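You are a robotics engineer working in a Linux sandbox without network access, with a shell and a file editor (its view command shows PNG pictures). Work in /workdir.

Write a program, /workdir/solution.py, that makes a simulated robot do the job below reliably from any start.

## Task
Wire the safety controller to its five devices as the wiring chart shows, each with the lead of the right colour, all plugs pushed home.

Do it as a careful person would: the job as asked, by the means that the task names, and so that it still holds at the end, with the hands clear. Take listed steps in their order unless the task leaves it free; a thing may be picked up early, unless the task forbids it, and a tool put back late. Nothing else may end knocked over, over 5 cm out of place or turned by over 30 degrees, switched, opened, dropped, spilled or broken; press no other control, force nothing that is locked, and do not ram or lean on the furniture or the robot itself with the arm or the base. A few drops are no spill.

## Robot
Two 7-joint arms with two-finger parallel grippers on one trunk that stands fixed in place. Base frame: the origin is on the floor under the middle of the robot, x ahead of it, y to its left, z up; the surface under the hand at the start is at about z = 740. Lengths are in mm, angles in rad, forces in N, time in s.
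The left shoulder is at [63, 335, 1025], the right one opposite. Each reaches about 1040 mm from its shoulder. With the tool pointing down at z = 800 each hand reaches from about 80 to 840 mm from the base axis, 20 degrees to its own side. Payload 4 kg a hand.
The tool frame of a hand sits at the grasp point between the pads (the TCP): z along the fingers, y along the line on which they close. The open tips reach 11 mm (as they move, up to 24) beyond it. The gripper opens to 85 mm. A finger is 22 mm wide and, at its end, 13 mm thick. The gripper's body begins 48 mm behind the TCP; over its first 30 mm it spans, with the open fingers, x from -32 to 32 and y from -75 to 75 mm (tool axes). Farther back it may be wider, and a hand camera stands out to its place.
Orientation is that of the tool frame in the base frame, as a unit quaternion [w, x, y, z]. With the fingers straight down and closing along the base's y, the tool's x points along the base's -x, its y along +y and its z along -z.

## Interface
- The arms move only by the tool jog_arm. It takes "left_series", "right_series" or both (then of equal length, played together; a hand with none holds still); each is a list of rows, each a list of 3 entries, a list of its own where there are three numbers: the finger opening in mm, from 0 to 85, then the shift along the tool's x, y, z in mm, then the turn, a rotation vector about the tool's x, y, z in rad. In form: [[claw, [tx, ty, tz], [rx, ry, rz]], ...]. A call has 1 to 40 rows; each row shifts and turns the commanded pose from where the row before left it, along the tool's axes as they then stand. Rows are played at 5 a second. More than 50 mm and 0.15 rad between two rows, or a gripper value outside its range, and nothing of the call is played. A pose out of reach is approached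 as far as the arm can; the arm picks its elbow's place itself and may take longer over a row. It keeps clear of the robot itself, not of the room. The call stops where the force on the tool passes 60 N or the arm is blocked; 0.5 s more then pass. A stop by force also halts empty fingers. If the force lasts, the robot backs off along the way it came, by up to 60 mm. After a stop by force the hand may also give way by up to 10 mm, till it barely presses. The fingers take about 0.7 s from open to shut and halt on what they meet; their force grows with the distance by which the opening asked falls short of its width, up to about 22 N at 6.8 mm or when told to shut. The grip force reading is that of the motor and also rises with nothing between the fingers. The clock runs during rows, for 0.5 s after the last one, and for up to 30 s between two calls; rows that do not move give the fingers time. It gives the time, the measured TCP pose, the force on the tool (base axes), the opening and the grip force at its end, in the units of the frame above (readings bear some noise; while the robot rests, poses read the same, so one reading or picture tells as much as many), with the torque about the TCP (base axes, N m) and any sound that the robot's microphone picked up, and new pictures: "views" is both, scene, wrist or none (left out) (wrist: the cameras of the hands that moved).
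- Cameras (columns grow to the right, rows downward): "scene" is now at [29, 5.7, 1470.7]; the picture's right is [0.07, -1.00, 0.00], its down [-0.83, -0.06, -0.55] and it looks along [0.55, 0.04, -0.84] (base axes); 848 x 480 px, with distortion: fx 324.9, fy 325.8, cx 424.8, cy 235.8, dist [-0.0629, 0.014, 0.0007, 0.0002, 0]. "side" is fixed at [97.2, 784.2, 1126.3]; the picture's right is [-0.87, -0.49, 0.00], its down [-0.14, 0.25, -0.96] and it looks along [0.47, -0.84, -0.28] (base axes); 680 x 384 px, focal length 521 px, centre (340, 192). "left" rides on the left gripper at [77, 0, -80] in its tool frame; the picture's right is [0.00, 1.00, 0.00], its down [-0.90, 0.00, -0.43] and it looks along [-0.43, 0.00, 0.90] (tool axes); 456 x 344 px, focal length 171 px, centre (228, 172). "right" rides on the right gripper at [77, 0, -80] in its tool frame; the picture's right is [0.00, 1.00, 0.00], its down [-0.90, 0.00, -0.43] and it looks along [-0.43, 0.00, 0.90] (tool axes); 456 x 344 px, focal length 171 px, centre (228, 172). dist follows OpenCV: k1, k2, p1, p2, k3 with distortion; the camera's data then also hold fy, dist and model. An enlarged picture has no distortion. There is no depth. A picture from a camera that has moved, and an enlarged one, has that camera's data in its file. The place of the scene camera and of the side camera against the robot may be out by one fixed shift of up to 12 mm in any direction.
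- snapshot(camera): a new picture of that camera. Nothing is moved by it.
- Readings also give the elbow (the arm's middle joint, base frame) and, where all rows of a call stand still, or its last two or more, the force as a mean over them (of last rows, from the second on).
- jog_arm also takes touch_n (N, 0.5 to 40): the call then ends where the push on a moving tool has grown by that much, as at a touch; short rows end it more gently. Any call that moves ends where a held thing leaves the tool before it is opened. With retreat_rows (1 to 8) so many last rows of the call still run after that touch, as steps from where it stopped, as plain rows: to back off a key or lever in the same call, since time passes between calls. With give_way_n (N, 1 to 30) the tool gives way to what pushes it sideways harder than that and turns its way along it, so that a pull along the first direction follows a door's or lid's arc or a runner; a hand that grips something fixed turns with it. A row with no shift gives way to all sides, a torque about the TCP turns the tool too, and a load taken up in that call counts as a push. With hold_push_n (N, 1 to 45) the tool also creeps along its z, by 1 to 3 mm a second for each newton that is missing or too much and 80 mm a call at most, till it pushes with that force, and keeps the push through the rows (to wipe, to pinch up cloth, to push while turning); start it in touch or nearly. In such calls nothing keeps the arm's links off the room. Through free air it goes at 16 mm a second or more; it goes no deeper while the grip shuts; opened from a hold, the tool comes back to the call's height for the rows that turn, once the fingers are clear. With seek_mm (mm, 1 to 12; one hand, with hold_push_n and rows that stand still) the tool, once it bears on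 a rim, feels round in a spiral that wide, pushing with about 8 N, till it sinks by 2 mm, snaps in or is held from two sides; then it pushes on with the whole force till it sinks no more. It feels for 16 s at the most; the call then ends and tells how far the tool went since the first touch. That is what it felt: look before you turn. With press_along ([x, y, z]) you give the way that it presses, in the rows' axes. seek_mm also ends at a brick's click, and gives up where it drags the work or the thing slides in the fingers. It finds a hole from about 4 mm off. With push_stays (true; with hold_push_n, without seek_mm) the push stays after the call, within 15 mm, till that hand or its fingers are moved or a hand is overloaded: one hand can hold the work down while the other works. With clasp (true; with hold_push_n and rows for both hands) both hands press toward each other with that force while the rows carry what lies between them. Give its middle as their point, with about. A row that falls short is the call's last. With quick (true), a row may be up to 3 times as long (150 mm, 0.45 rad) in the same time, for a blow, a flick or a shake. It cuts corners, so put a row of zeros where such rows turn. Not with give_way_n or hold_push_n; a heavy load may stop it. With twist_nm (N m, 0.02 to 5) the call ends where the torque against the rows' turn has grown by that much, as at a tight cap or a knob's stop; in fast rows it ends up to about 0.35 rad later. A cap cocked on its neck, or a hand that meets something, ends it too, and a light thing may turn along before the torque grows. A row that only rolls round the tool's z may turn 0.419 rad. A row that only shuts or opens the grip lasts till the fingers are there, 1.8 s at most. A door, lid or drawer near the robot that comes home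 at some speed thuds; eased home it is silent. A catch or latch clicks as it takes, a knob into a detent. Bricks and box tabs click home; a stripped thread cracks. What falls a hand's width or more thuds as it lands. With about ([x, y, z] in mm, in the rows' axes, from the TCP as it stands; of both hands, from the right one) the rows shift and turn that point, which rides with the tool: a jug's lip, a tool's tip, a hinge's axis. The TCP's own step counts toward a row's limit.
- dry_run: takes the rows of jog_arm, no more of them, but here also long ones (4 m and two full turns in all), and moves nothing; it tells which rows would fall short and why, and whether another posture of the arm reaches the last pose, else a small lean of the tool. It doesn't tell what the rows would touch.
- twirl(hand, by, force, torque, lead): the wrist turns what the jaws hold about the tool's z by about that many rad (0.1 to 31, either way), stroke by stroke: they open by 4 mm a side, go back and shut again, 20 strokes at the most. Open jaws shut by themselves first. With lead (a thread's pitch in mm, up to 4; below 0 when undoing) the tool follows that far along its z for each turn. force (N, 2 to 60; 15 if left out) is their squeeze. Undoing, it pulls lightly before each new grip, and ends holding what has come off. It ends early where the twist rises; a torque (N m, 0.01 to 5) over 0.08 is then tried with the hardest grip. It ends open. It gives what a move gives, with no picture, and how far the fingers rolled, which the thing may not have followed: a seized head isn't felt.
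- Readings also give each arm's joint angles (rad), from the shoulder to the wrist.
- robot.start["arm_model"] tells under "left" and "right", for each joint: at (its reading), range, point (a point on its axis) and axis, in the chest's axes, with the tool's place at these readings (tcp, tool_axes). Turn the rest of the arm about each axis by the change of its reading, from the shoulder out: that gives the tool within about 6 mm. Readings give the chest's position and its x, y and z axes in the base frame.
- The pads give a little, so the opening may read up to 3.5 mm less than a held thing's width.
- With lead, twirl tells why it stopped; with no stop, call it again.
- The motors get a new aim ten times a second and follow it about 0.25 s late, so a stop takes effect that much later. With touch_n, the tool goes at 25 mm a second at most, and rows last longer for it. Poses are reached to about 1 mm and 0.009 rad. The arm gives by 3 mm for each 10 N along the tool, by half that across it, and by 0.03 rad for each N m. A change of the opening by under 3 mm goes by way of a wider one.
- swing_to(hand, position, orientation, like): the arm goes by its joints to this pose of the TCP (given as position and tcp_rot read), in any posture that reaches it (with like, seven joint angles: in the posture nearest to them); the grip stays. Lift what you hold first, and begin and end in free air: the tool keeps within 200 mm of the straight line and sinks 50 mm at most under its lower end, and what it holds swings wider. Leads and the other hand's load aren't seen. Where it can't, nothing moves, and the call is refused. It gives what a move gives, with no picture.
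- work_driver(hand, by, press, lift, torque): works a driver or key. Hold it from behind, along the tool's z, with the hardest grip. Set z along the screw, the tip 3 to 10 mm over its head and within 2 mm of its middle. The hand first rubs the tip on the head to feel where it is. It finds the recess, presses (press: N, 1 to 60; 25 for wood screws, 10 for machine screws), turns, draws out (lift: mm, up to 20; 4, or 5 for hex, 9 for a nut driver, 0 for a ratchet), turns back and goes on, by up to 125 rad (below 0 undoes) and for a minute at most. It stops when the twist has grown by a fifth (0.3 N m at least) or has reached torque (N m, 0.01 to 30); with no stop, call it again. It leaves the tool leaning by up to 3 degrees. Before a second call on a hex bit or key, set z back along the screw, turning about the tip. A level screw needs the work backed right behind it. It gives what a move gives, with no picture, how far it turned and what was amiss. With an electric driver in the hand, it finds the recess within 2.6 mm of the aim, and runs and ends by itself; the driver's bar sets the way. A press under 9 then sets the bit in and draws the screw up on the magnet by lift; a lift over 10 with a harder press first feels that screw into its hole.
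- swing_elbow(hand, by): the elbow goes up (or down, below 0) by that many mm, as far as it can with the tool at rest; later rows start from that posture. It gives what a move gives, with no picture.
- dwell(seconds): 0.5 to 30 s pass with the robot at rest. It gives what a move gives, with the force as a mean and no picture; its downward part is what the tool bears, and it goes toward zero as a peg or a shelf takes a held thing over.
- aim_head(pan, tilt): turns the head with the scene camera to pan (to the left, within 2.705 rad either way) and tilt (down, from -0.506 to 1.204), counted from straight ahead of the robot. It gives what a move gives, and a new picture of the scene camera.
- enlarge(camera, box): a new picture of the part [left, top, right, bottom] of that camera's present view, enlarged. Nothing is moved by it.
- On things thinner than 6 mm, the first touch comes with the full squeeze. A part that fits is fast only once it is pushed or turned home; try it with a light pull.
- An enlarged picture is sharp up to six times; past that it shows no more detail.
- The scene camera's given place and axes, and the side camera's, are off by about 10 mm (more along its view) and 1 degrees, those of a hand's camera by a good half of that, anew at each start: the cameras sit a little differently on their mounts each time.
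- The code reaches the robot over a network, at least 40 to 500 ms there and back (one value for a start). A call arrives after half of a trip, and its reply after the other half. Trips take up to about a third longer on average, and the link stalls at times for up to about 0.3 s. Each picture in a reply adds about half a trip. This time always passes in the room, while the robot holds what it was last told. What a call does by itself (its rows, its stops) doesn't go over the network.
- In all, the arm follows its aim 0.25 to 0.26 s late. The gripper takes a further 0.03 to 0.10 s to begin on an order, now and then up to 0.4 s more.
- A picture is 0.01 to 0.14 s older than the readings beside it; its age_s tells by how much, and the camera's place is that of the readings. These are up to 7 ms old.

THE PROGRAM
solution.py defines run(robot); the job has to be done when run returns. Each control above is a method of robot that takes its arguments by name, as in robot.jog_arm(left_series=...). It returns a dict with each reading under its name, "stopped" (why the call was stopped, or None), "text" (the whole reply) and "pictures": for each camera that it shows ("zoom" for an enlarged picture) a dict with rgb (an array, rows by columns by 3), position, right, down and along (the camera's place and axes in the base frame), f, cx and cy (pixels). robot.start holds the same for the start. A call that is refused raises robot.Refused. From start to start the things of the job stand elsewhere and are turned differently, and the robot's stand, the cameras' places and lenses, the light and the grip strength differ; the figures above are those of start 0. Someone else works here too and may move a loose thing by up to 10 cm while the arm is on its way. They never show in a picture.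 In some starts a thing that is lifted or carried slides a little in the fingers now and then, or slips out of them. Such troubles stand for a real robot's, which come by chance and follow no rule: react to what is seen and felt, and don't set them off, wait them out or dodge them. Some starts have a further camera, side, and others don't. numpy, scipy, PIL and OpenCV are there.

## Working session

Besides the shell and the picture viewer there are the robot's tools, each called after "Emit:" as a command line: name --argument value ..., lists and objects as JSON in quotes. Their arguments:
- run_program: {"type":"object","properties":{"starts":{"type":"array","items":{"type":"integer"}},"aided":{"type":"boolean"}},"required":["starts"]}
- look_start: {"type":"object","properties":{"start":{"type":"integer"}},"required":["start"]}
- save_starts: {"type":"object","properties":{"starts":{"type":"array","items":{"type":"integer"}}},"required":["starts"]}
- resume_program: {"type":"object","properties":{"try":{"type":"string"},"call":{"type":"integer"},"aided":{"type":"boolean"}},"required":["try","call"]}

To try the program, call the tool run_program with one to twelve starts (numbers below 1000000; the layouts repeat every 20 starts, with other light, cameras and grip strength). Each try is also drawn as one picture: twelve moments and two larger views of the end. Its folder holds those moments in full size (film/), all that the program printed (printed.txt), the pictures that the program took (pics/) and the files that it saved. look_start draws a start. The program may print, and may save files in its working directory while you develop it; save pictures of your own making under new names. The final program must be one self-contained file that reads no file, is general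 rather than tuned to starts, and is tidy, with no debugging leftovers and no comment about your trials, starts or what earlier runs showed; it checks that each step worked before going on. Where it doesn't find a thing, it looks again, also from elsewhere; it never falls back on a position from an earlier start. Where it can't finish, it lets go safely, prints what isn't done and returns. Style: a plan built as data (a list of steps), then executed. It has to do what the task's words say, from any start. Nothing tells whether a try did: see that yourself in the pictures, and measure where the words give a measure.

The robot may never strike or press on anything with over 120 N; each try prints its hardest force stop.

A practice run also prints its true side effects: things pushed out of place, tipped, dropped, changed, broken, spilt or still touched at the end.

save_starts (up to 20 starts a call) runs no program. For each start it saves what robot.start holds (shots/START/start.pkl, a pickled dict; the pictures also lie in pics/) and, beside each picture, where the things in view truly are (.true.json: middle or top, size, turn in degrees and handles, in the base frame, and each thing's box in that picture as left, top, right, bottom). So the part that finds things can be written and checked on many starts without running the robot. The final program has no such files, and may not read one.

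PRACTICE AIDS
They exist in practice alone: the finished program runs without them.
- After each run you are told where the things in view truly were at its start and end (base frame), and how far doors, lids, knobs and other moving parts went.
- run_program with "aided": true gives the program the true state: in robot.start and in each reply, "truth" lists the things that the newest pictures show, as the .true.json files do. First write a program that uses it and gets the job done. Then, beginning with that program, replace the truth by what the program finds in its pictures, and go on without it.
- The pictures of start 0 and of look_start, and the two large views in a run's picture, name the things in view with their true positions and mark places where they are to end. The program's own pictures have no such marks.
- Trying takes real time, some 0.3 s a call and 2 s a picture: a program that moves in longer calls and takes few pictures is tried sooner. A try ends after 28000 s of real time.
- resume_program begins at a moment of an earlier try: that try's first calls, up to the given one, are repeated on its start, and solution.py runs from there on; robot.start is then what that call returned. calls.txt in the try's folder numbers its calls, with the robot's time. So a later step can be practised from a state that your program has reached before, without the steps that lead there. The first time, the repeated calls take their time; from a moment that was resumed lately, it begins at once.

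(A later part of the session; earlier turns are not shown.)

Emit:
run_program --starts '[400,401,402,403,404,405,406,407,408,409]'

```text
start 400: the program ran to its end; ended at 1007 s after 326 calls; force stops 0; side effects: none; picture: runs/038_start400/film.png
truly, at the start (base frame, mm): red lead middle [451.0, 255.0, 743.0]; red plug middle [540.0, 349.0, 748.0], turned -57.0 degrees; red plug middle [574.0, 299.0, 748.0], turned -55.0 degrees; yellow lead middle [420.0, 104.0, 743.0]; yellow plug middle [544.0, 140.0, 748.0], turned -87.0 degrees; yellow plug middle [547.0, 80.0, 748.0], turned -87.0 degrees; green lead middle [405.0, -91.0, 744.0]; green plug middle [525.0, -140.0, 748.0], turned -125.0 degrees; green plug middle [491.0, -189.0, 748.0], turned -124.0 degrees; blue lead middle [408.0, 240.0, 745.0]; blue plug middle [539.0, 241.0, 748.0], turned -98.0 degrees; blue plug middle [524.0, 184.0, 748.0], turned -101.0 degrees; white lead middle [357.0, -65.0, 745.0]; white plug middle [465.0, 20.0, 748.0], turned -64.0 degrees; white plug middle [477.0, -43.0, 748.0], turned -65.0 degrees
truly, at the end (base frame, mm): red lead middle [504.0, 246.0, 766.0]; red plug middle [627.0, 285.0, 791.0], turned -90.0 degrees; red plug middle [627.0, 202.0, 790.0], turned -90.0 degrees; yellow lead middle [511.0, 266.0, 770.0]; yellow plug middle [627.0, 365.0, 791.0], turned -90.0 degrees; yellow plug middle [627.0, 166.0, 791.0], turned -90.0 degrees; green lead middle [517.0, 13.0, 768.0]; green plug middle [627.0, 130.0, 790.0], turned -90.0 degrees; green plug middle [627.0, -105.0, 790.0], turned -90.0 degrees; blue lead middle [506.0, 35.0, 763.0]; blue plug middle [627.0, 94.0, 790.0], turned -90.0 degrees; blue plug middle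 [627.0, -25.0, 790.0], turned -90.0 degrees; white lead middle [541.0, -58.0, 775.0]; white plug middle [627.0, -185.0, 791.0], turned -90.0 degrees; white plug middle [627.0, 58.0, 791.0], turned -164.0 degrees
Setback with the green lead: the lead caught on something.
All five leads are wired and their plugs are home.

start 401: the program ran to its end; ended at 970 s after 387 calls; force stops 0; side effects: none; picture: runs/038_start401/film.png
truly, at the start (base frame, mm): red lead middle [341.0, 176.0, 744.0]; red plug middle [455.0, 244.0, 748.0], turned -68.0 degrees; red plug middle [469.0, 182.0, 748.0], turned -75.0 degrees; yellow lead middle [372.0, 18.0, 743.0]; yellow plug middle [504.0, 14.0, 748.0], turned -103.0 degrees; yellow plug middle [483.0, -42.0, 748.0], turned -106.0 degrees; green lead middle [345.0, -271.0, 743.0]; green plug middle [459.0, -209.0, 748.0], turned -75.0 degrees; green plug middle [474.0, -266.0, 748.0], turned -75.0 degrees; blue lead middle [331.0, 104.0, 745.0]; blue plug middle [473.0, 122.0, 748.0], turned -89.0 degrees; blue plug middle [437.0, 79.0, 748.0], turned -80.0 degrees; white lead middle [355.0, -132.0, 743.0]; white plug middle [479.0, -91.0, 748.0], turned -85.0 degrees; white plug middle [484.0, -151.0, 748.0], turned -85.0 degrees; wiring chart middle [756.0, -10.0, 913.0], turned -90.0 degrees
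truly, at the end (base frame, mm): red lead middle [478.0, 88.0, 770.0]; red plug middle [577.0, 185.0, 791.0], turned -90.0 degrees; red plug middle [577.0, 102.0, 790.0], turned -89.0 degrees; yellow lead middle [462.0, 166.0, 767.0]; yellow plug middle [577.0, 265.0, 790.0], turned -90.0 degrees; yellow plug middle [577.0, 66.0, 791.0], turned -90.0 degrees; green lead middle [467.0, -86.0, 768.0]; green plug middle [577.0, 30.0, 790.0], turned -90.0 degrees; green plug middle [577.0, -205.0, 790.0], turned -90.0 degrees; blue lead middle [459.0, -53.0, 763.0]; blue plug middle [577.0, -5.0, 790.0], turned -91.0 degrees; blue plug middle [576.0, -125.0, 790.0], turned -89.0 degrees; white lead middle [469.0, -162.0, 768.0]; white plug middle [577.0, -42.0, 790.0], turned -90.0 degrees; white plug middle [577.0, -285.0, 791.0], turned -90.0 degrees
Setback with the yellow lead: a finger landed on something.
Setback with the yellow lead: the lead caught on something.
All five leads are wired and their plugs are home.

start 402: the program ran to its end; ended at 793 s after 284 calls; force stops 0; side effects: none; picture: runs/038_start402/film.png
truly, at the start (base frame, mm): red lead middle [421.0, 196.0, 743.0]; red plug middle [550.0, 189.0, 748.0], turned -107.0 degrees; red plug middle [533.0, 131.0, 748.0], turned -107.0 degrees; yellow lead middle [442.0, -91.0, 743.0]; yellow plug middle [557.0, -32.0, 748.0], turned -76.0 degrees; yellow plug middle [572.0, -90.0, 748.0], turned -76.0 degrees; green lead middle [464.0, -404.0, 743.0]; green plug middle [555.0, -312.0, 748.0], turned -58.0 degrees; green plug middle [587.0, -363.0, 748.0], turned -58.0 degrees; blue lead middle [456.0, 2.0, 743.0]; blue plug middle [563.0, 75.0, 748.0], turned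 -69.0 degrees; blue plug middle [585.0, 19.0, 748.0], turned -69.0 degrees; white lead middle [499.0, -177.0, 743.0]; white plug middle [621.0, -131.0, 748.0], turned -83.0 degrees; white plug middle [628.0, -191.0, 748.0], turned -83.0 degrees; wiring chart middle [856.0, -60.0, 913.0], turned -90.0 degrees
truly, at the end (base frame, mm): red lead middle [554.0, 97.0, 766.0]; red plug middle [677.0, 135.0, 791.0], turned -90.0 degrees; red plug middle [677.0, 52.0, 790.0], turned -90.0 degrees; yellow lead middle [561.0, 117.0, 770.0]; yellow plug middle [677.0, 215.0, 791.0], turned -90.0 degrees; yellow plug middle [677.0, 16.0, 791.0], turned -91.0 degrees; green lead middle [567.0, -136.0, 770.0]; green plug middle [677.0, -20.0, 791.0], turned -90.0 degrees; green plug middle [677.0, -255.0, 791.0], turned -90.0 degrees; blue lead middle [556.0, -114.0, 764.0]; blue plug middle [677.0, -56.0, 791.0], turned -90.0 degrees; blue plug middle [677.0, -175.0, 790.0], turned -90.0 degrees; white lead middle [569.0, -212.0, 769.0]; white plug middle [677.0, -92.0, 791.0], turned -90.0 degrees; white plug middle [677.0, -335.0, 791.0], turned -90.0 degrees
All five leads are wired and their plugs are home.

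start 403: the program ran to its end; ended at 929 s after 296 calls; force stops 0; side effects: none; picture: runs/038_start403/film.png
truly, at the start (base frame, mm): red lead middle [502.0, 347.0, 743.0]; red plug middle [629.0, 372.0, 748.0], turned -93.0 degrees; red plug middle [627.0, 312.0, 748.0], turned -93.0 degrees; yellow lead middle [486.0, 86.0, 743.0]; yellow plug middle [614.0, 81.0, 748.0], turned -107.0 degrees; yellow plug middle [600.0, 22.0, 748.0], turned -110.0 degrees; green lead middle [366.0, -97.0, 741.0]; green plug middle [496.0, -91.0, 748.0], turned -101.0 degrees; green plug middle [484.0, -150.0, 748.0], turned -101.0 degrees; blue lead middle [505.0, 169.0, 743.0]; blue plug middle [631.0, 206.0, 748.0], turned -85.0 degrees; blue plug middle [631.0, 146.0, 748.0], turned -87.0 degrees; white lead middle [503.0, -109.0, 744.0]; white plug middle [631.0, -108.0, 748.0], turned -99.0 degrees; white plug middle [621.0, -168.0, 748.0], turned -99.0 degrees
truly, at the end (base frame, mm): red lead middle [554.0, 196.0, 766.0]; red plug middle [677.0, 235.0, 791.0], turned -89.0 degrees; red plug middle [677.0, 152.0, 790.0], turned -90.0 degrees; yellow lead middle [561.0, 216.0, 770.0]; yellow plug middle [677.0, 315.0, 791.0], turned -90.0 degrees; yellow plug middle [677.0, 117.0, 791.0], turned -91.0 degrees; green lead middle [566.0, -36.0, 770.0]; green plug middle [677.0, 80.0, 790.0], turned -90.0 degrees; green plug middle [677.0, -155.0, 791.0], turned -90.0 degrees; blue lead middle [555.0, -17.0, 765.0]; blue plug middle [677.0, 44.0, 791.0], turned -90.0 degrees; blue plug middle [677.0, -75.0, 790.0], turned -90.0 degrees; white lead middle [568.0, -110.0, 771.0]; white plug middle [677.0, 8.0, 791.0], turned -90.0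 degrees; white plug middle [677.0, -235.0, 791.0], turned -90.0 degrees
All five leads are wired and their plugs are home.

start 404: the program ran to its end; ended at 727 s after 271 calls; force stops 0; side effects: none; picture: runs/038_start404/film.png
truly, at the start (base frame, mm): red lead middle [493.0, 304.0, 743.0]; red plug middle [610.0, 361.0, 748.0], turned -78.0 degrees; red plug middle [623.0, 302.0, 748.0], turned -78.0 degrees; yellow lead middle [466.0, -10.0, 743.0]; yellow plug middle [558.0, 81.0, 748.0], turned -59.0 degrees; yellow plug middle [589.0, 29.0, 748.0], turned -59.0 degrees; green lead middle [446.0, -224.0, 744.0]; green plug middle [571.0, -193.0, 748.0], turned -90.0 degrees; green plug middle [573.0, -252.0, 748.0], turned -89.0 degrees; blue lead middle [435.0, 149.0, 743.0]; blue plug middle [558.0, 190.0, 748.0], turned -85.0 degrees; blue plug middle [563.0, 130.0, 748.0], turned -85.0 degrees; white lead middle [491.0, -158.0, 744.0]; white plug middle [591.0, -76.0, 748.0], turned -64.0 degrees; white plug middle [617.0, -130.0, 748.0], turned -64.0 degrees
truly, at the end (base frame, mm): red lead middle [554.0, 198.0, 766.0]; red plug middle [677.0, 235.0, 790.0], turned -90.0 degrees; red plug middle [677.0, 152.0, 790.0], turned -90.0 degrees; yellow lead middle [561.0, 216.0, 770.0]; yellow plug middle [677.0, 315.0, 790.0], turned -90.0 degrees; yellow plug middle [677.0, 116.0, 791.0], turned -90.0 degrees; green lead middle [567.0, -38.0, 769.0]; green plug middle [677.0, 80.0, 791.0], turned -90.0 degrees; green plug middle [677.0, -155.0, 791.0], turned -90.0 degrees; blue lead middle [556.0, -16.0, 763.0]; blue plug middle [677.0, 44.0, 790.0], turned -90.0 degrees; blue plug middle [677.0, -75.0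, 790.0], turned -90.0 degrees; white lead middle [580.0, -98.0, 771.0]; white plug middle [677.0, 8.0, 791.0], turned -90.0 degrees; white plug middle [677.0, -235.0, 790.0], turned -90.0 degrees
All five leads are wired and their plugs are home.

start 405: the program ran to its end; ended at 908 s after 300 calls; force stops 0; side effects: none; picture: runs/038_start405/film.png
truly, at the start (base frame, mm): red lead middle [400.0, 156.0, 743.0]; red plug middle [529.0, 177.0, 748.0], turned -94.0 degrees; red plug middle [524.0, 117.0, 748.0], turned -94.0 degrees; yellow lead middle [371.0, -85.0, 744.0]; yellow plug middle [502.0, -88.0, 748.0], turned -106.0 degrees; yellow plug middle [485.0, -147.0, 748.0], turned -101.0 degrees; green lead middle [269.0, -308.0, 742.0]; green plug middle [398.0, -292.0, 748.0], turned -96.0 degrees; green plug middle [391.0, -352.0, 748.0], turned -96.0 degrees; blue lead middle [330.0, -54.0, 743.0]; blue plug middle [421.0, 20.0, 748.0], turned -79.0 degrees; blue plug middle [472.0, -39.0, 748.0], turned -70.0 degrees; white lead middle [411.0, -229.0, 743.0]; white plug middle [537.0, -197.0, 748.0], turned -89.0 degrees; white plug middle [538.0, -257.0, 748.0], turned -89.0 degrees; wiring chart middle [756.0, -110.0, 913.0], turned -90.0 degrees
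truly, at the end (base frame, mm): red lead middle [454.0, 47.0, 765.0]; red plug middle [577.0, 85.0, 790.0], turned -90.0 degrees; red plug middle [577.0, 2.0, 790.0], turned -90.0 degrees; yellow lead middle [461.0, 66.0, 773.0]; yellow plug middle [577.0, 165.0, 791.0], turned 149.0 degrees; yellow plug middle [577.0, -33.0, 791.0], turned -91.0 degrees; green lead middle [467.0, -187.0, 769.0]; green plug middle [577.0, -70.0, 791.0], turned -89.0 degrees; green plug middle [577.0, -305.0, 791.0], turned -90.0 degrees; blue lead middle [456.0, -165.0, 762.0]; blue plug middle [577.0, -106.0, 789.0], turned -90.0 degrees; blue plug middle [577.0, -225.0, 790.0], turned -90.0 degrees; white lead middle [469.0, -262.0, 769.0]; white plug middle [577.0, -142.0, 790.0], turned -90.0 degrees; white plug middle [577.0, -385.0, 791.0], turned -90.0 degrees
Setback with the yellow lead: the fingers closed to 0.9 mm.
All five leads are wired and their plugs are home.

start 406: the program ran to its end; ended at 974 s after 318 calls; force stops 0; side effects: none; picture: runs/038_start406/film.png
truly, at the start (base frame, mm): red lead middle [489.0, 92.0, 744.0]; red plug middle [586.0, 174.0, 748.0], turned -70.0 degrees; red plug middle [617.0, 122.0, 748.0], turned -60.0 degrees; yellow lead middle [518.0, -95.0, 743.0]; yellow plug middle [643.0, -60.0, 748.0], turned -88.0 degrees; yellow plug middle [645.0, -120.0, 748.0], turned -88.0 degrees; green lead middle [361.0, -305.0, 740.0]; green plug middle [486.0, -291.0, 748.0], turned -98.0 degrees; green plug middle [485.0, -350.0, 748.0], turned -97.0 degrees; blue lead middle [459.0, 51.0, 743.0]; blue plug middle [589.0, 50.0, 748.0], turned -102.0 degrees; blue plug middle [575.0, -7.0, 748.0], turned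 -104.0 degrees; white lead middle [397.0, -225.0, 743.0]; white plug middle [519.0, -174.0, 748.0], turned -80.0 degrees; white plug middle [523.0, -233.0, 748.0], turned -84.0 degrees
truly, at the end (base frame, mm): red lead middle [571.0, 15.0, 765.0]; red plug middle [677.0, 85.0, 790.0], turned -89.0 degrees; red plug middle [677.0, 2.0, 790.0], turned -90.0 degrees; yellow lead middle [568.0, 50.0, 762.0]; yellow plug middle [677.0, 165.0, 791.0], turned -90.0 degrees; yellow plug middle [677.0, -34.0, 791.0], turned -90.0 degrees; green lead middle [573.0, -202.0, 769.0]; green plug middle [677.0, -70.0, 791.0], turned -89.0 degrees; green plug middle [677.0, -305.0, 791.0], turned -89.0 degrees; blue lead middle [587.0, -107.0, 766.0]; blue plug middle [677.0, -105.0, 790.0], turned -91.0 degrees; blue plug middle [677.0, -224.0, 790.0], turned -91.0 degrees; white lead middle [571.0, -252.0, 764.0]; white plug middle [677.0, -142.0, 790.0], turned -90.0 degrees; white plug middle [677.0, -384.0, 790.0], turned -91.0 degrees
Setback with the yellow lead: the lead caught on something.
All five leads are wired and their plugs are home.

start 407: the program ran to its end; ended at 655 s after 253 calls; force stops 0; side effects: none; picture: runs/038_start407/film.png
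truly, at the start (base frame, mm): red lead middle [334.0, 223.0, 743.0]; red plug middle [453.0, 277.0, 748.0], turned -79.0 degrees; red plug middle [464.0, 218.0, 748.0], turned -79.0 degrees; yellow lead middle [374.0, -50.0, 743.0]; yellow plug middle [491.0, 6.0, 748.0], turned -78.0 degrees; yellow plug middle [504.0, -53.0, 748.0], turned -78.0 degrees; green lead middle [286.0, -265.0, 743.0]; green plug middle [405.0, -207.0, 748.0], turned -78.0 degrees; green plug middle [413.0, -271.0, 748.0], turned -73.0 degrees; blue lead middle [390.0, 55.0, 743.0]; blue plug middle [507.0, 110.0, 748.0], turned -78.0 degrees; blue plug middle [520.0, 51.0, 748.0], turned -78.0 degrees; white lead middle [414.0, -257.0, 743.0]; white plug middle [507.0, -167.0, 748.0], turned -59.0 degrees; white plug middle [538.0, -219.0, 748.0], turned -60.0 degrees; wiring chart middle [756.0, 17.0, 913.0], turned -91.0 degrees
truly, at the end (base frame, mm): red lead middle [454.0, 146.0, 766.0]; red plug middle [577.0, 185.0, 791.0], turned -90.0 degrees; red plug middle [577.0, 102.0, 790.0], turned -90.0 degrees; yellow lead middle [461.0, 167.0, 770.0]; yellow plug middle [577.0, 265.0, 791.0], turned -90.0 degrees; yellow plug middle [577.0, 66.0, 791.0], turned -91.0 degrees; green lead middle [466.0, -87.0, 769.0]; green plug middle [577.0, 30.0, 790.0], turned -90.0 degrees; green plug middle [577.0, -205.0, 790.0], turned -90.0 degrees; blue lead middle [456.0, -66.0, 764.0]; blue plug middle [577.0, -6.0, 790.0], turned -90.0 degrees; blue plug middle [577.0, -125.0, 790.0], turned -90.0 degrees; white lead middle [469.0, -163.0, 767.0]; white plug middle [577.0, -42.0, 791.0], turned -89.0 degrees; white plug middle [577.0, -285.0, 791.0], turned -90.0 degrees
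All five leads are wired and their plugs are home.

start 408: the program ran to its end; ended at 907 s after 303 calls; force stops 0; side effects: none; picture: runs/038_start408/film.png
truly, at the start (base frame, mm): red lead middle [450.0, 191.0, 743.0]; red plug middle [580.0, 186.0, 748.0], turned -105.0 degrees; red plug middle [564.0, 128.0, 748.0], turned -105.0 degrees; yellow lead middle [508.0, -152.0, 743.0]; yellow plug middle [626.0, -98.0, 748.0], turned -79.0 degrees; yellow plug middle [637.0, -157.0, 748.0], turned -79.0 degrees; green lead middle [526.0, -366.0, 743.0]; green plug middle [652.0, -336.0, 748.0], turned -90.0 degrees; green plug middle [652.0, -396.0, 748.0], turned -90.0 degrees; blue lead middle [447.0, -17.0, 743.0]; blue plug middle [569.0, 28.0, 748.0], turned -83.0 degrees; blue plug middle [576.0, -31.0, 748.0], turned -83.0 degrees; white lead middle [477.0, -256.0, 743.0]; white plug middle [598.0, -209.0, 748.0], turned -83.0 degrees; white plug middle [605.0, -269.0, 748.0], turned -83.0 degrees
truly, at the end (base frame, mm): red lead middle [554.0, 48.0, 765.0]; red plug middle [677.0, 85.0, 791.0], turned -90.0 degrees; red plug middle [677.0, 2.0, 790.0], turned -91.0 degrees; yellow lead middle [561.0, 66.0, 769.0]; yellow plug middle [677.0, 165.0, 790.0], turned -90.0 degrees; yellow plug middle [677.0, -34.0, 791.0], turned -90.0 degrees; green lead middle [567.0, -186.0, 769.0]; green plug middle [677.0, -70.0, 791.0], turned -90.0 degrees; green plug middle [677.0, -305.0, 791.0], turned -90.0 degrees; blue lead middle [557.0, -172.0, 761.0]; blue plug middle [677.0, -106.0, 789.0], turned -89.0 degrees; blue plug middle [677.0, -225.0, 790.0], turned -90.0 degrees; white lead middle [568.0, -262.0,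 770.0]; white plug middle [677.0, -142.0, 791.0], turned -90.0 degrees; white plug middle [677.0, -385.0, 791.0], turned -90.0 degrees
All five leads are wired and their plugs are home.

start 409: the program ran to its end; ended at 816 s after 309 calls; force stops 0; side effects: none; picture: runs/038_start409/film.png
truly, at the start (base frame, mm): red lead middle [367.0, 216.0, 743.0]; red plug middle [490.0, 260.0, 748.0], turned -84.0 degrees; red plug middle [496.0, 200.0, 748.0], turned -84.0 degrees; yellow lead middle [414.0, -43.0, 743.0]; yellow plug middle [518.0, 33.0, 748.0], turned -67.0 degrees; yellow plug middle [541.0, -22.0, 748.0], turned -67.0 degrees; green lead middle [371.0, -299.0, 743.0]; green plug middle [486.0, -238.0, 748.0], turned -76.0 degrees; green plug middle [501.0, -296.0, 748.0], turned -76.0 degrees; blue lead middle [383.0, 133.0, 743.0]; blue plug middle [512.0, 150.0, 748.0], turned -96.0 degrees; blue plug middle [506.0, 91.0, 748.0], turned -96.0 degrees; white lead middle [317.0, -141.0, 743.0]; white plug middle [439.0, -95.0, 748.0], turned -83.0 degrees; white plug middle [446.0, -154.0, 748.0], turned -83.0 degrees; wiring chart middle [755.0, -24.0, 913.0], turned -91.0 degrees
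truly, at the end (base frame, mm): red lead middle [454.0, 146.0, 765.0]; red plug middle [577.0, 185.0, 790.0], turned -90.0 degrees; red plug middle [577.0, 102.0, 790.0], turned -90.0 degrees; yellow lead middle [461.0, 165.0, 770.0]; yellow plug middle [577.0, 265.0, 790.0], turned -90.0 degrees; yellow plug middle [577.0, 66.0, 791.0], turned -91.0 degrees; green lead middle [467.0, -87.0, 770.0]; green plug middle [577.0, 30.0, 790.0], turned -90.0 degrees; green plug middle [577.0, -205.0, 791.0], turned -90.0 degrees; blue lead middle [456.0, -64.0, 765.0]; blue plug middle [577.0, -6.0, 790.0], turned -91.0 degrees; blue plug middle [577.0, -125.0, 790.0], turned -90.0 degrees; white lead middle [468.0, -163.0, 769.0]; white plug middle [577.0, -42.0, 790.0], turned -90.0 degrees; white plug middle [577.0, -285.0, 790.0], turned -90.0 degrees
All five leads are wired and their plugs are home.
```

View /workdir/runs/038_start406/film.png

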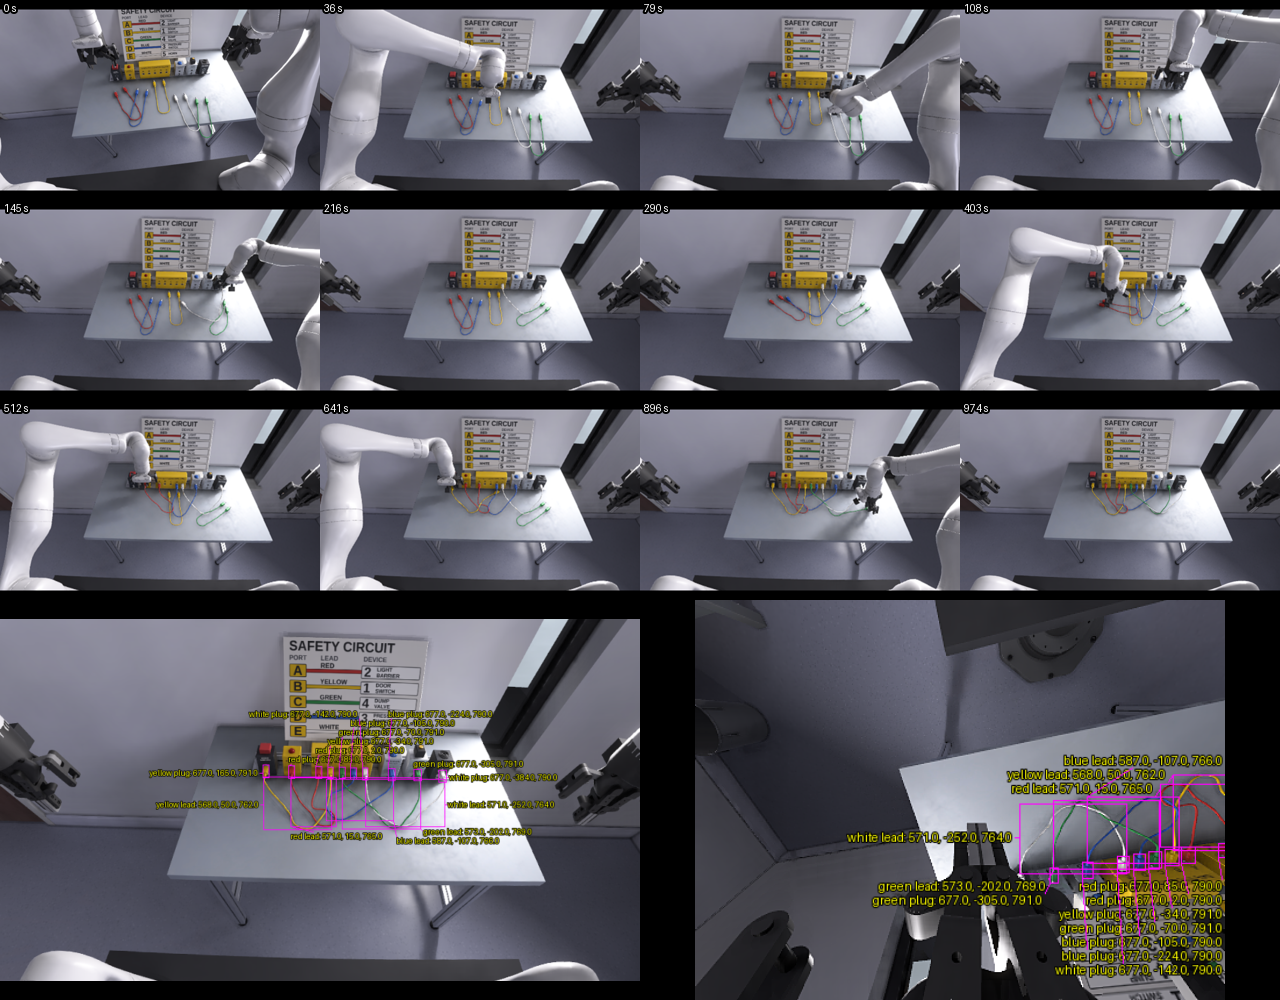

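Emit:
run_program --starts '[410,411,412,413,414,415,416,417,418,419]'

```text
start 410: the program ran to its end; ended at 988 s after 373 calls; force stops 0; side effects: none; picture: runs/039_start410/film.png
truly, at the start (base frame, mm): red lead middle [389.0, 357.0, 743.0]; red plug middle [513.0, 397.0, 748.0], turned -85.0 degrees; red plug middle [518.0, 337.0, 748.0], turned -85.0 degrees; yellow lead middle [415.0, 86.0, 744.0]; yellow plug middle [544.0, 103.0, 748.0], turned -95.0 degrees; yellow plug middle [537.0, 44.0, 748.0], turned -96.0 degrees; green lead middle [394.0, -164.0, 743.0]; green plug middle [522.0, -142.0, 748.0], turned -93.0 degrees; green plug middle [519.0, -202.0, 748.0], turned -93.0 degrees; blue lead middle [418.0, 163.0, 743.0]; blue plug middle [509.0, 255.0, 748.0], turned -58.0 degrees; blue plug middle [542.0, 204.0, 748.0], turned -59.0 degrees; white lead middle [333.0, 67.0, 745.0]; white plug middle [459.0, 93.0, 748.0], turned -92.0 degrees; white plug middle [458.0, 32.0, 748.0], turned -93.0 degrees; wiring chart middle [756.0, 108.0, 913.0], turned -91.0 degrees
truly, at the end (base frame, mm): red lead middle [454.0, 241.0, 768.0]; red plug middle [577.0, 285.0, 791.0], turned -90.0 degrees; red plug middle [577.0, 202.0, 791.0], turned -90.0 degrees; yellow lead middle [489.0, 218.0, 774.0]; yellow plug middle [577.0, 365.0, 789.0], turned -89.0 degrees; yellow plug middle [577.0, 166.0, 790.0], turned -90.0 degrees; green lead middle [469.0, 13.0, 763.0]; green plug middle [577.0, 130.0, 790.0], turned -90.0 degrees; green plug middle [577.0, -105.0, 790.0], turned -90.0 degrees; blue lead middle [458.0, 49.0, 767.0]; blue plug middle [577.0, 94.0, 791.0], turned -90.0 degrees; blue plug middle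 [577.0, -25.0, 791.0], turned -90.0 degrees; white lead middle [471.0, -68.0, 774.0]; white plug middle [577.0, -185.0, 790.0], turned -80.0 degrees; white plug middle [577.0, 58.0, 791.0], turned -90.0 degrees
Setback with the white lead: the plug did not snap in.
All five leads are wired and their plugs are home.

start 411: the program ran to its end; ended at 1002 s after 332 calls; force stops 0; side effects: none; picture: runs/039_start411/film.png
truly, at the start (base frame, mm): red lead middle [352.0, 179.0, 743.0]; red plug middle [481.0, 176.0, 748.0], turned -105.0 degrees; red plug middle [467.0, 117.0, 748.0], turned -105.0 degrees; yellow lead middle [406.0, -8.0, 743.0]; yellow plug middle [531.0, -39.0, 748.0], turned -117.0 degrees; yellow plug middle [504.0, -93.0, 748.0], turned -117.0 degrees; green lead middle [445.0, -281.0, 743.0]; green plug middle [573.0, -263.0, 748.0], turned -95.0 degrees; green plug middle [567.0, -322.0, 748.0], turned -95.0 degrees; blue lead middle [465.0, 101.0, 743.0]; blue plug middle [594.0, 113.0, 748.0], turned -98.0 degrees; blue plug middle [586.0, 54.0, 748.0], turned -98.0 degrees; white lead middle [387.0, -187.0, 743.0]; white plug middle [509.0, -145.0, 748.0], turned -84.0 degrees; white plug middle [515.0, -205.0, 748.0], turned -84.0 degrees; wiring chart middle [806.0, -74.0, 913.0], turned -89.0 degrees
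truly, at the end (base frame, mm): red lead middle [504.0, 97.0, 766.0]; red plug middle [627.0, 135.0, 791.0], turned -90.0 degrees; red plug middle [627.0, 52.0, 790.0], turned -90.0 degrees; yellow lead middle [511.0, 116.0, 771.0]; yellow plug middle [627.0, 215.0, 791.0], turned -90.0 degrees; yellow plug middle [627.0, 16.0, 791.0], turned -90.0 degrees; green lead middle [517.0, -136.0, 770.0]; green plug middle [627.0, -20.0, 790.0], turned -90.0 degrees; green plug middle [627.0, -255.0, 791.0], turned -90.0 degrees; blue lead middle [505.0, -115.0, 765.0]; blue plug middle [626.0, -56.0, 791.0], turned -90.0 degrees; blue plug middle [627.0, -175.0, 790.0], turned -90.0 degrees; white lead middle [518.0, -212.0, 769.0]; white plug middle [627.0, -92.0, 790.0], turned -90.0 degrees; white plug middle [627.0, -335.0, 791.0], turned -90.0 degrees
All five leads are wired and their plugs are home.

start 412: the program ran to its end; ended at 786 s after 286 calls; force stops 0; side effects: none; picture: runs/039_start412/film.png
truly, at the start (base frame, mm): red lead middle [514.0, 354.0, 743.0]; red plug middle [643.0, 337.0, 748.0], turned -111.0 degrees; red plug middle [622.0, 281.0, 748.0], turned -111.0 degrees; yellow lead middle [489.0, 104.0, 745.0]; yellow plug middle [618.0, 89.0, 748.0], turned -111.0 degrees; yellow plug middle [597.0, 33.0, 748.0], turned -110.0 degrees; green lead middle [470.0, -179.0, 743.0]; green plug middle [600.0, -173.0, 748.0], turned -101.0 degrees; green plug middle [589.0, -232.0, 748.0], turned -101.0 degrees; blue lead middle [455.0, 131.0, 743.0]; blue plug middle [570.0, 194.0, 748.0], turned -77.0 degrees; blue plug middle [583.0, 135.0, 748.0], turned -78.0 degrees; white lead middle [418.0, -43.0,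 743.0]; white plug middle [522.0, 35.0, 748.0], turned -67.0 degrees; white plug middle [546.0, -20.0, 748.0], turned -66.0 degrees; wiring chart middle [852.0, 84.0, 913.0], turned -90.0 degrees
truly, at the end (base frame, mm): red lead middle [554.0, 194.0, 765.0]; red plug middle [677.0, 235.0, 790.0], turned -90.0 degrees; red plug middle [677.0, 152.0, 790.0], turned -90.0 degrees; yellow lead middle [563.0, 202.0, 770.0]; yellow plug middle [677.0, 315.0, 791.0], turned -90.0 degrees; yellow plug middle [677.0, 116.0, 791.0], turned -90.0 degrees; green lead middle [568.0, -35.0, 767.0]; green plug middle [677.0, 80.0, 790.0], turned -90.0 degrees; green plug middle [677.0, -154.0, 791.0], turned -91.0 degrees; blue lead middle [582.0, 40.0, 771.0]; blue plug middle [677.0, 45.0, 790.0], turned -91.0 degrees; blue plug middle [677.0, -74.0, 790.0], turned -91.0 degrees; white lead middle [569.0, -111.0, 766.0]; white plug middle [677.0, 8.0, 790.0], turned -90.0 degrees; white plug middle [677.0, -235.0, 791.0], turned -90.0 degrees
All five leads are wired and their plugs are home.

start 413: the program ran to its end; ended at 772 s after 286 calls; force stops 0; side effects: none; picture: runs/039_start413/film.png
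truly, at the start (base frame, mm): red lead middle [432.0, 269.0, 743.0]; red plug middle [560.0, 251.0, 748.0], turned -111.0 degrees; red plug middle [538.0, 195.0, 748.0], turned -111.0 degrees; yellow lead middle [477.0, 12.0, 743.0]; yellow plug middle [605.0, 19.0, 748.0], turned -96.0 degrees; yellow plug middle [598.0, -39.0, 748.0], turned -100.0 degrees; green lead middle [446.0, -240.0, 743.0]; green plug middle [576.0, -244.0, 748.0], turned -105.0 degrees; green plug middle [560.0, -302.0, 748.0], turned -105.0 degrees; blue lead middle [508.0, 71.0, 745.0]; blue plug middle [624.0, 133.0, 748.0], turned -72.0 degrees; blue plug middle [634.0, 77.0, 748.0], turned -76.0 degrees; white lead middle [513.0, -128.0, 743.0]; white plug middle [637.0, -90.0, 748.0], turned -86.0 degrees; white plug middle [641.0, -150.0, 748.0], turned -86.0 degrees; wiring chart middle [862.0, -34.0, 913.0], turned -90.0 degrees
truly, at the end (base frame, mm): red lead middle [554.0, 147.0, 766.0]; red plug middle [677.0, 185.0, 791.0], turned -90.0 degrees; red plug middle [677.0, 102.0, 790.0], turned -90.0 degrees; yellow lead middle [561.0, 166.0, 770.0]; yellow plug middle [677.0, 265.0, 790.0], turned -90.0 degrees; yellow plug middle [677.0, 66.0, 791.0], turned -90.0 degrees; green lead middle [567.0, -86.0, 770.0]; green plug middle [677.0, 30.0, 791.0], turned -90.0 degrees; green plug middle [677.0, -205.0, 791.0], turned -90.0 degrees; blue lead middle [556.0, -66.0, 765.0]; blue plug middle [677.0, -6.0, 791.0], turned -90.0 degrees; blue plug middle [677.0, -125.0, 790.0], turned -90.0 degrees; white lead middle [569.0, -162.0, 769.0]; white plug middle [677.0, -42.0, 791.0], turned -90.0 degrees; white plug middle [677.0, -285.0, 791.0], turned -90.0 degrees
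All five leads are wired and their plugs are home.

start 414: the program ran to its end; ended at 790 s after 288 calls; force stops 0; side effects: none; picture: runs/039_start414/film.png
truly, at the start (base frame, mm): red lead middle [390.0, 380.0, 743.0]; red plug middle [516.0, 415.0, 748.0], turned -88.0 degrees; red plug middle [518.0, 355.0, 748.0], turned -88.0 degrees; yellow lead middle [373.0, 49.0, 743.0]; yellow plug middle [486.0, 113.0, 748.0], turned -74.0 degrees; yellow plug middle [503.0, 55.0, 748.0], turned -79.0 degrees; green lead middle [416.0, -167.0, 743.0]; green plug middle [542.0, -136.0, 748.0], turned -89.0 degrees; green plug middle [543.0, -196.0, 748.0], turned -89.0 degrees; blue lead middle [370.0, 210.0, 743.0]; blue plug middle [498.0, 230.0, 748.0], turned -94.0 degrees; blue plug middle [494.0, 171.0, 748.0], turned -94.0 degrees; white lead middle [353.0, -3.0, 745.0]; white plug middle [505.0, -29.0, 748.0], turned -105.0 degrees; white plug middle [427.0, -62.0, 748.0], turned -91.0 degrees
truly, at the end (base frame, mm): red lead middle [454.0, 247.0, 766.0]; red plug middle [577.0, 285.0, 791.0], turned -90.0 degrees; red plug middle [577.0, 202.0, 790.0], turned -91.0 degrees; yellow lead middle [461.0, 266.0, 770.0]; yellow plug middle [577.0, 365.0, 791.0], turned -90.0 degrees; yellow plug middle [577.0, 166.0, 791.0], turned -90.0 degrees; green lead middle [468.0, 13.0, 766.0]; green plug middle [577.0, 130.0, 791.0], turned -90.0 degrees; green plug middle [577.0, -105.0, 791.0], turned -90.0 degrees; blue lead middle [455.0, 34.0, 765.0]; blue plug middle [577.0, 94.0, 790.0], turned -90.0 degrees; blue plug middle [577.0, -25.0, 790.0], turned -90.0 degrees; white lead middle [469.0, -62.0, 767.0]; white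 plug middle [577.0, 58.0, 791.0], turned -90.0 degrees; white plug middle [577.0, -185.0, 791.0], turned -90.0 degrees
All five leads are wired and their plugs are home.

start 415: the program did not end by itself; ended at 588 s after 222 calls; force stops 0; side effects: the physics blew up; pressed on table with the arm or base; picture: runs/039_start415/film.png
truly, at the start (base frame, mm): red lead middle [438.0, 325.0, 743.0]; red plug middle [562.0, 365.0, 748.0], turned -85.0 degrees; red plug middle [567.0, 305.0, 748.0], turned -85.0 degrees; yellow lead middle [401.0, 68.0, 744.0]; yellow plug middle [535.0, 72.0, 748.0], turned -97.0 degrees; yellow plug middle [515.0, 19.0, 748.0], turned -99.0 degrees; green lead middle [323.0, -153.0, 742.0]; green plug middle [453.0, -149.0, 748.0], turned -102.0 degrees; green plug middle [440.0, -208.0, 748.0], turned -102.0 degrees; blue lead middle [408.0, 84.0, 744.0]; blue plug middle [490.0, 185.0, 748.0], turned -56.0 degrees; blue plug middle [526.0, 137.0, 748.0], turned -52.0 degrees; white lead middle [362.0, -25.0, 743.0]; white plug middle [492.0, -23.0, 748.0], turned -103.0 degrees; white plug middle [479.0, -81.0, 748.0], turned -103.0 degrees
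Setback with the blue lead: the fingers closed to 61.2 mm.

start 416: the program ran to its end; ended at 735 s after 282 calls; force stops 0; side effects: none; picture: runs/039_start416/film.png
truly, at the start (base frame, mm): red lead middle [459.0, 211.0, 743.0]; red plug middle [583.0, 252.0, 748.0], turned -85.0 degrees; red plug middle [588.0, 193.0, 748.0], turned -85.0 degrees; yellow lead middle [422.0, -57.0, 746.0]; yellow plug middle [533.0, -8.0, 748.0], turned -84.0 degrees; yellow plug middle [560.0, -66.0, 748.0], turned -89.0 degrees; green lead middle [454.0, -285.0, 743.0]; green plug middle [582.0, -263.0, 748.0], turned -94.0 degrees; green plug middle [578.0, -323.0, 748.0], turned -94.0 degrees; blue lead middle [414.0, 89.0, 743.0]; blue plug middle [543.0, 109.0, 748.0], turned -94.0 degrees; blue plug middle [538.0, 49.0, 748.0], turned -94.0 degrees; white lead middle [425.0, -79.0, 743.0]; white plug middle [553.0, -118.0, 748.0], turned -117.0 degrees; white plug middle [517.0, -166.0, 748.0], turned -118.0 degrees; wiring chart middle [804.0, 27.0, 913.0], turned -90.0 degrees
truly, at the end (base frame, mm): red lead middle [504.0, 147.0, 766.0]; red plug middle [627.0, 185.0, 791.0], turned -90.0 degrees; red plug middle [627.0, 102.0, 790.0], turned -90.0 degrees; yellow lead middle [511.0, 164.0, 769.0]; yellow plug middle [627.0, 265.0, 790.0], turned -90.0 degrees; yellow plug middle [627.0, 66.0, 791.0], turned -90.0 degrees; green lead middle [517.0, -86.0, 769.0]; green plug middle [627.0, 30.0, 791.0], turned -90.0 degrees; green plug middle [627.0, -205.0, 790.0], turned -90.0 degrees; blue lead middle [506.0, -66.0, 765.0]; blue plug middle [627.0, -6.0, 790.0], turned -90.0 degrees; blue plug middle [627.0, -125.0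, 790.0], turned -90.0 degrees; white lead middle [518.0, -162.0, 769.0]; white plug middle [627.0, -42.0, 791.0], turned -90.0 degrees; white plug middle [627.0, -285.0, 791.0], turned -90.0 degrees
All five leads are wired and their plugs are home.

start 417: the program ran to its end; ended at 867 s after 312 calls; force stops 0; side effects: none; picture: runs/039_start417/film.png
truly, at the start (base frame, mm): red lead middle [359.0, 238.0, 743.0]; red plug middle [481.0, 287.0, 748.0], turned -80.0 degrees; red plug middle [487.0, 228.0, 748.0], turned -86.0 degrees; yellow lead middle [359.0, -16.0, 743.0]; yellow plug middle [471.0, 52.0, 748.0], turned -74.0 degrees; yellow plug middle [487.0, -6.0, 748.0], turned -69.0 degrees; green lead middle [367.0, -298.0, 743.0]; green plug middle [458.0, -205.0, 748.0], turned -58.0 degrees; green plug middle [490.0, -256.0, 748.0], turned -58.0 degrees; blue lead middle [356.0, 154.0, 743.0]; blue plug middle [484.0, 171.0, 748.0], turned -94.0 degrees; blue plug middle [479.0, 114.0, 748.0], turned -102.0 degrees; white lead middle [277.0, -43.0, 744.0]; white plug middle [403.0, -11.0, 748.0], turned -90.0 degrees; white plug middle [404.0, -76.0, 748.0], turned -92.0 degrees; wiring chart middle [711.0, 99.0, 913.0], turned -90.0 degrees
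truly, at the end (base frame, mm): red lead middle [404.0, 196.0, 766.0]; red plug middle [527.0, 235.0, 791.0], turned -90.0 degrees; red plug middle [527.0, 152.0, 790.0], turned -90.0 degrees; yellow lead middle [411.0, 216.0, 770.0]; yellow plug middle [527.0, 315.0, 791.0], turned -90.0 degrees; yellow plug middle [527.0, 116.0, 791.0], turned -90.0 degrees; green lead middle [417.0, -37.0, 769.0]; green plug middle [527.0, 80.0, 791.0], turned -90.0 degrees; green plug middle [527.0, -155.0, 791.0], turned -90.0 degrees; blue lead middle [407.0, -21.0, 762.0]; blue plug middle [527.0, 43.0, 789.0], turned -88.0 degrees; blue plug middle [527.0, -75.0, 790.0], turned -90.0 degrees; white lead middle [419.0, -109.0, 769.0]; white plug middle [527.0, 8.0, 790.0], turned -90.0 degrees; white plug middle [527.0, -235.0, 791.0], turned -90.0 degrees
All five leads are wired and their plugs are home.

start 418: the program ran to its end; ended at 740 s after 282 calls; force stops 0; side effects: none; picture: runs/039_start418/film.png
truly, at the start (base frame, mm): red lead middle [364.0, 313.0, 743.0]; red plug middle [493.0, 328.0, 748.0], turned -97.0 degrees; red plug middle [486.0, 268.0, 748.0], turned -97.0 degrees; yellow lead middle [288.0, 19.0, 743.0]; yellow plug middle [401.0, 81.0, 748.0], turned -75.0 degrees; yellow plug middle [417.0, 24.0, 748.0], turned -75.0 degrees; green lead middle [328.0, -206.0, 743.0]; green plug middle [457.0, -219.0, 748.0], turned -109.0 degrees; green plug middle [437.0, -275.0, 748.0], turned -109.0 degrees; blue lead middle [342.0, 198.0, 743.0]; blue plug middle [471.0, 186.0, 748.0], turned -109.0 degrees; blue plug middle [452.0, 129.0, 748.0], turned -109.0 degrees; white lead middle [346.0, -83.0, 743.0];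 white plug middle [476.0, -75.0, 748.0], turned -100.0 degrees; white plug middle [466.0, -134.0, 748.0], turned -100.0 degrees; wiring chart middle [713.0, 46.0, 913.0], turned -90.0 degrees
truly, at the end (base frame, mm): red lead middle [404.0, 197.0, 766.0]; red plug middle [527.0, 235.0, 791.0], turned -90.0 degrees; red plug middle [527.0, 152.0, 790.0], turned -90.0 degrees; yellow lead middle [411.0, 216.0, 770.0]; yellow plug middle [527.0, 315.0, 790.0], turned -90.0 degrees; yellow plug middle [527.0, 116.0, 791.0], turned -89.0 degrees; green lead middle [417.0, -36.0, 770.0]; green plug middle [527.0, 80.0, 791.0], turned -90.0 degrees; green plug middle [527.0, -155.0, 791.0], turned -90.0 degrees; blue lead middle [406.0, -17.0, 765.0]; blue plug middle [527.0, 44.0, 790.0], turned -90.0 degrees; blue plug middle [527.0, -75.0, 791.0], turned -90.0 degrees; white lead middle [418.0, -112.0, 770.0]; white plug middle [527.0, 8.0, 791.0], turned -90.0 degrees; white plug middle [527.0, -235.0, 791.0], turned -90.0 degrees
All five leads are wired and their plugs are home.

start 419: the program ran to its end; ended at 722 s after 269 calls; force stops 0; side effects: none; picture: runs/039_start419/film.png
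truly, at the start (base frame, mm): red lead middle [350.0, 174.0, 745.0]; red plug middle [440.0, 259.0, 748.0], turned -62.0 degrees; red plug middle [480.0, 213.0, 748.0], turned -67.0 degrees; yellow lead middle [355.0, 17.0, 743.0]; yellow plug middle [484.0, 30.0, 748.0], turned -98.0 degrees; yellow plug middle [476.0, -30.0, 748.0], turned -98.0 degrees; green lead middle [331.0, -207.0, 743.0]; green plug middle [461.0, -208.0, 748.0], turned -104.0 degrees; green plug middle [446.0, -266.0, 748.0], turned -104.0 degrees; blue lead middle [362.0, 124.0, 743.0]; blue plug middle [487.0, 157.0, 748.0], turned -84.0 degrees; blue plug middle [489.0, 98.0, 748.0], turned -88.0 degrees; white lead middle [418.0, -124.0, 743.0]; white plug middle [546.0, -99.0, 748.0], turned -92.0 degrees; white plug middle [543.0, -159.0, 748.0], turned -92.0 degrees; wiring chart middle [762.0, 48.0, 913.0], turned -90.0 degrees
truly, at the end (base frame, mm): red lead middle [454.0, 146.0, 765.0]; red plug middle [577.0, 185.0, 790.0], turned -90.0 degrees; red plug middle [577.0, 102.0, 790.0], turned -90.0 degrees; yellow lead middle [461.0, 166.0, 769.0]; yellow plug middle [577.0, 265.0, 790.0], turned -90.0 degrees; yellow plug middle [577.0, 66.0, 790.0], turned -90.0 degrees; green lead middle [467.0, -86.0, 769.0]; green plug middle [577.0, 30.0, 791.0], turned -90.0 degrees; green plug middle [577.0, -205.0, 790.0], turned -90.0 degrees; blue lead middle [456.0, -67.0, 764.0]; blue plug middle [577.0, -6.0, 791.0], turned -90.0 degrees; blue plug middle [577.0, -125.0, 790.0], turned -90.0 degrees; white lead middle [469.0, -162.0, 768.0]; white plug middle [577.0, -42.0, 791.0], turned -89.0 degrees; white plug middle [577.0, -285.0, 791.0], turned -90.0 degrees
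All five leads are wired and their plugs are home.
```

View /workdir/runs/039_start415/film.png

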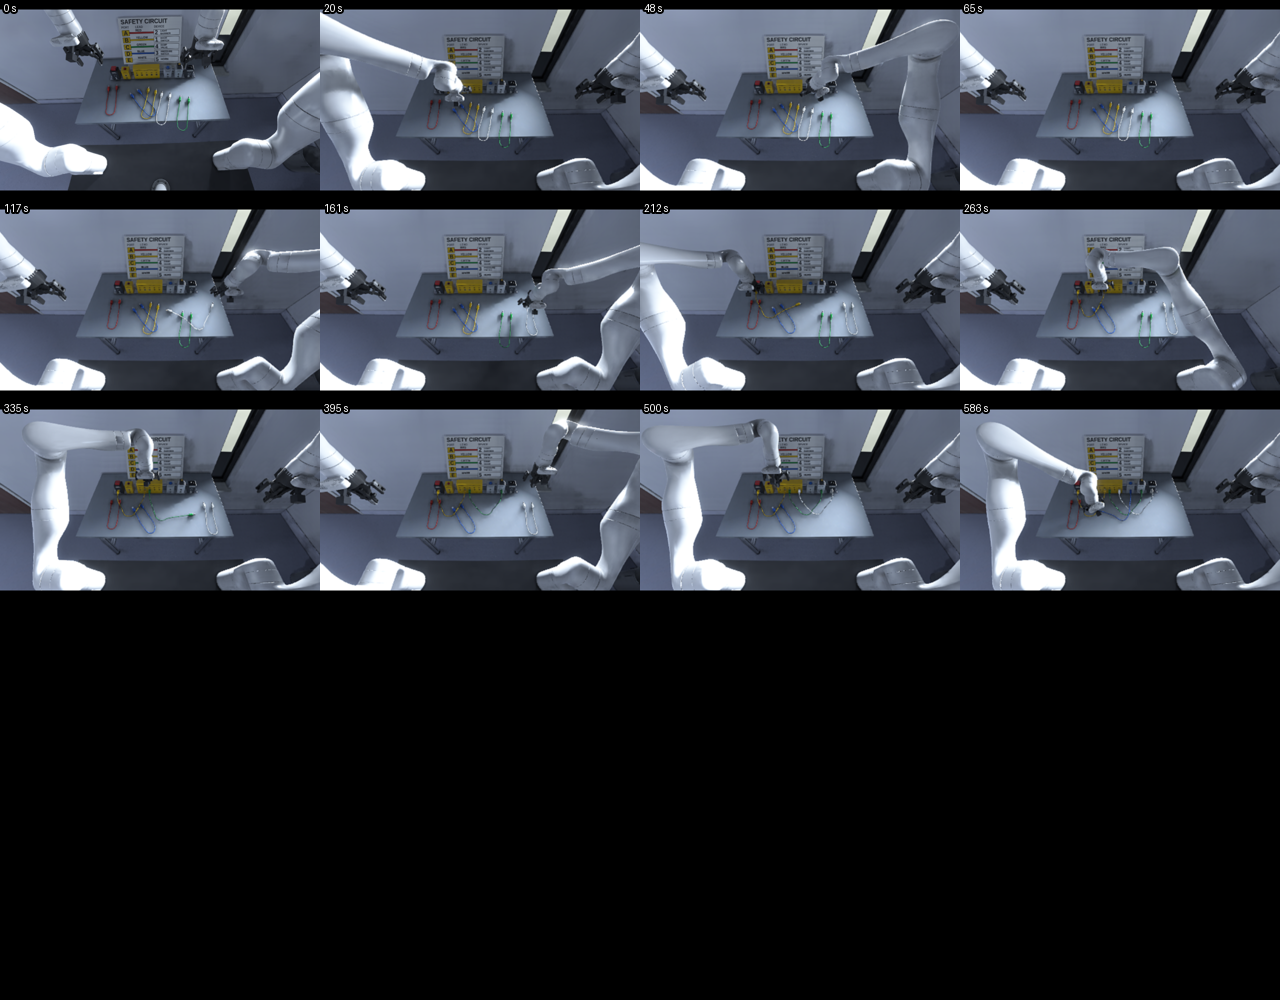

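```bash
cd /workdir/runs/039_start415 && ls . film && ls pics | tail -12 && cat printed.txt && tail -32 calls.txt | cut -c1-330
```

```text
.:
calls.txt
film
film.png
pics
printed.txt
solution.py

film:
00_0s.png
01_20s.png
02_48s.png
03_65s.png
04_117s.png
05_161s.png
06_212s.png
07_263s.png
08_335s.png
09_395s.png
10_500s.png
11_586s.png
227_left.json
227_left.png
228_zoom.json
228_zoom.png
246_zoom.json
246_zoom.png
247_zoom.json
247_zoom.png
248_left.json
248_left.png
249_zoom.json
249_zoom.png
Setback with the blue lead: the fingers closed to 61.2 mm.
191 520.9 s jog_arm
192 522.7 s jog_arm
193 524.9 s jog_arm
194 525.0 s enlarge
195 526.3 s dry_run
196 528.0 s jog_arm
197 530.9 s jog_arm
198 532.7 s jog_arm
199 534.3 s jog_arm
200 535.9 s jog_arm
201 549.0 s jog_arm
202 551.0 s jog_arm
203 555.1 s jog_arm
204 556.7 s jog_arm
205 558.5 s jog_arm
206 564.3 s jog_arm
207 565.9 s jog_arm
208 569.6 s jog_arm
209 570.5 s swing_to
210 570.5 s enlarge
211 570.7 s enlarge
212 574.2 s jog_arm
213 574.3 s enlarge
214 575.7 s dry_run
215 577.5 s jog_arm
216 580.6 s jog_arm
217 582.3 s jog_arm
218 583.5 s jog_arm
219 584.3 s jog_arm
220 585.9 s jog_arm
221 587.3 s jog_arm
222 588.5 s jog_arm
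```

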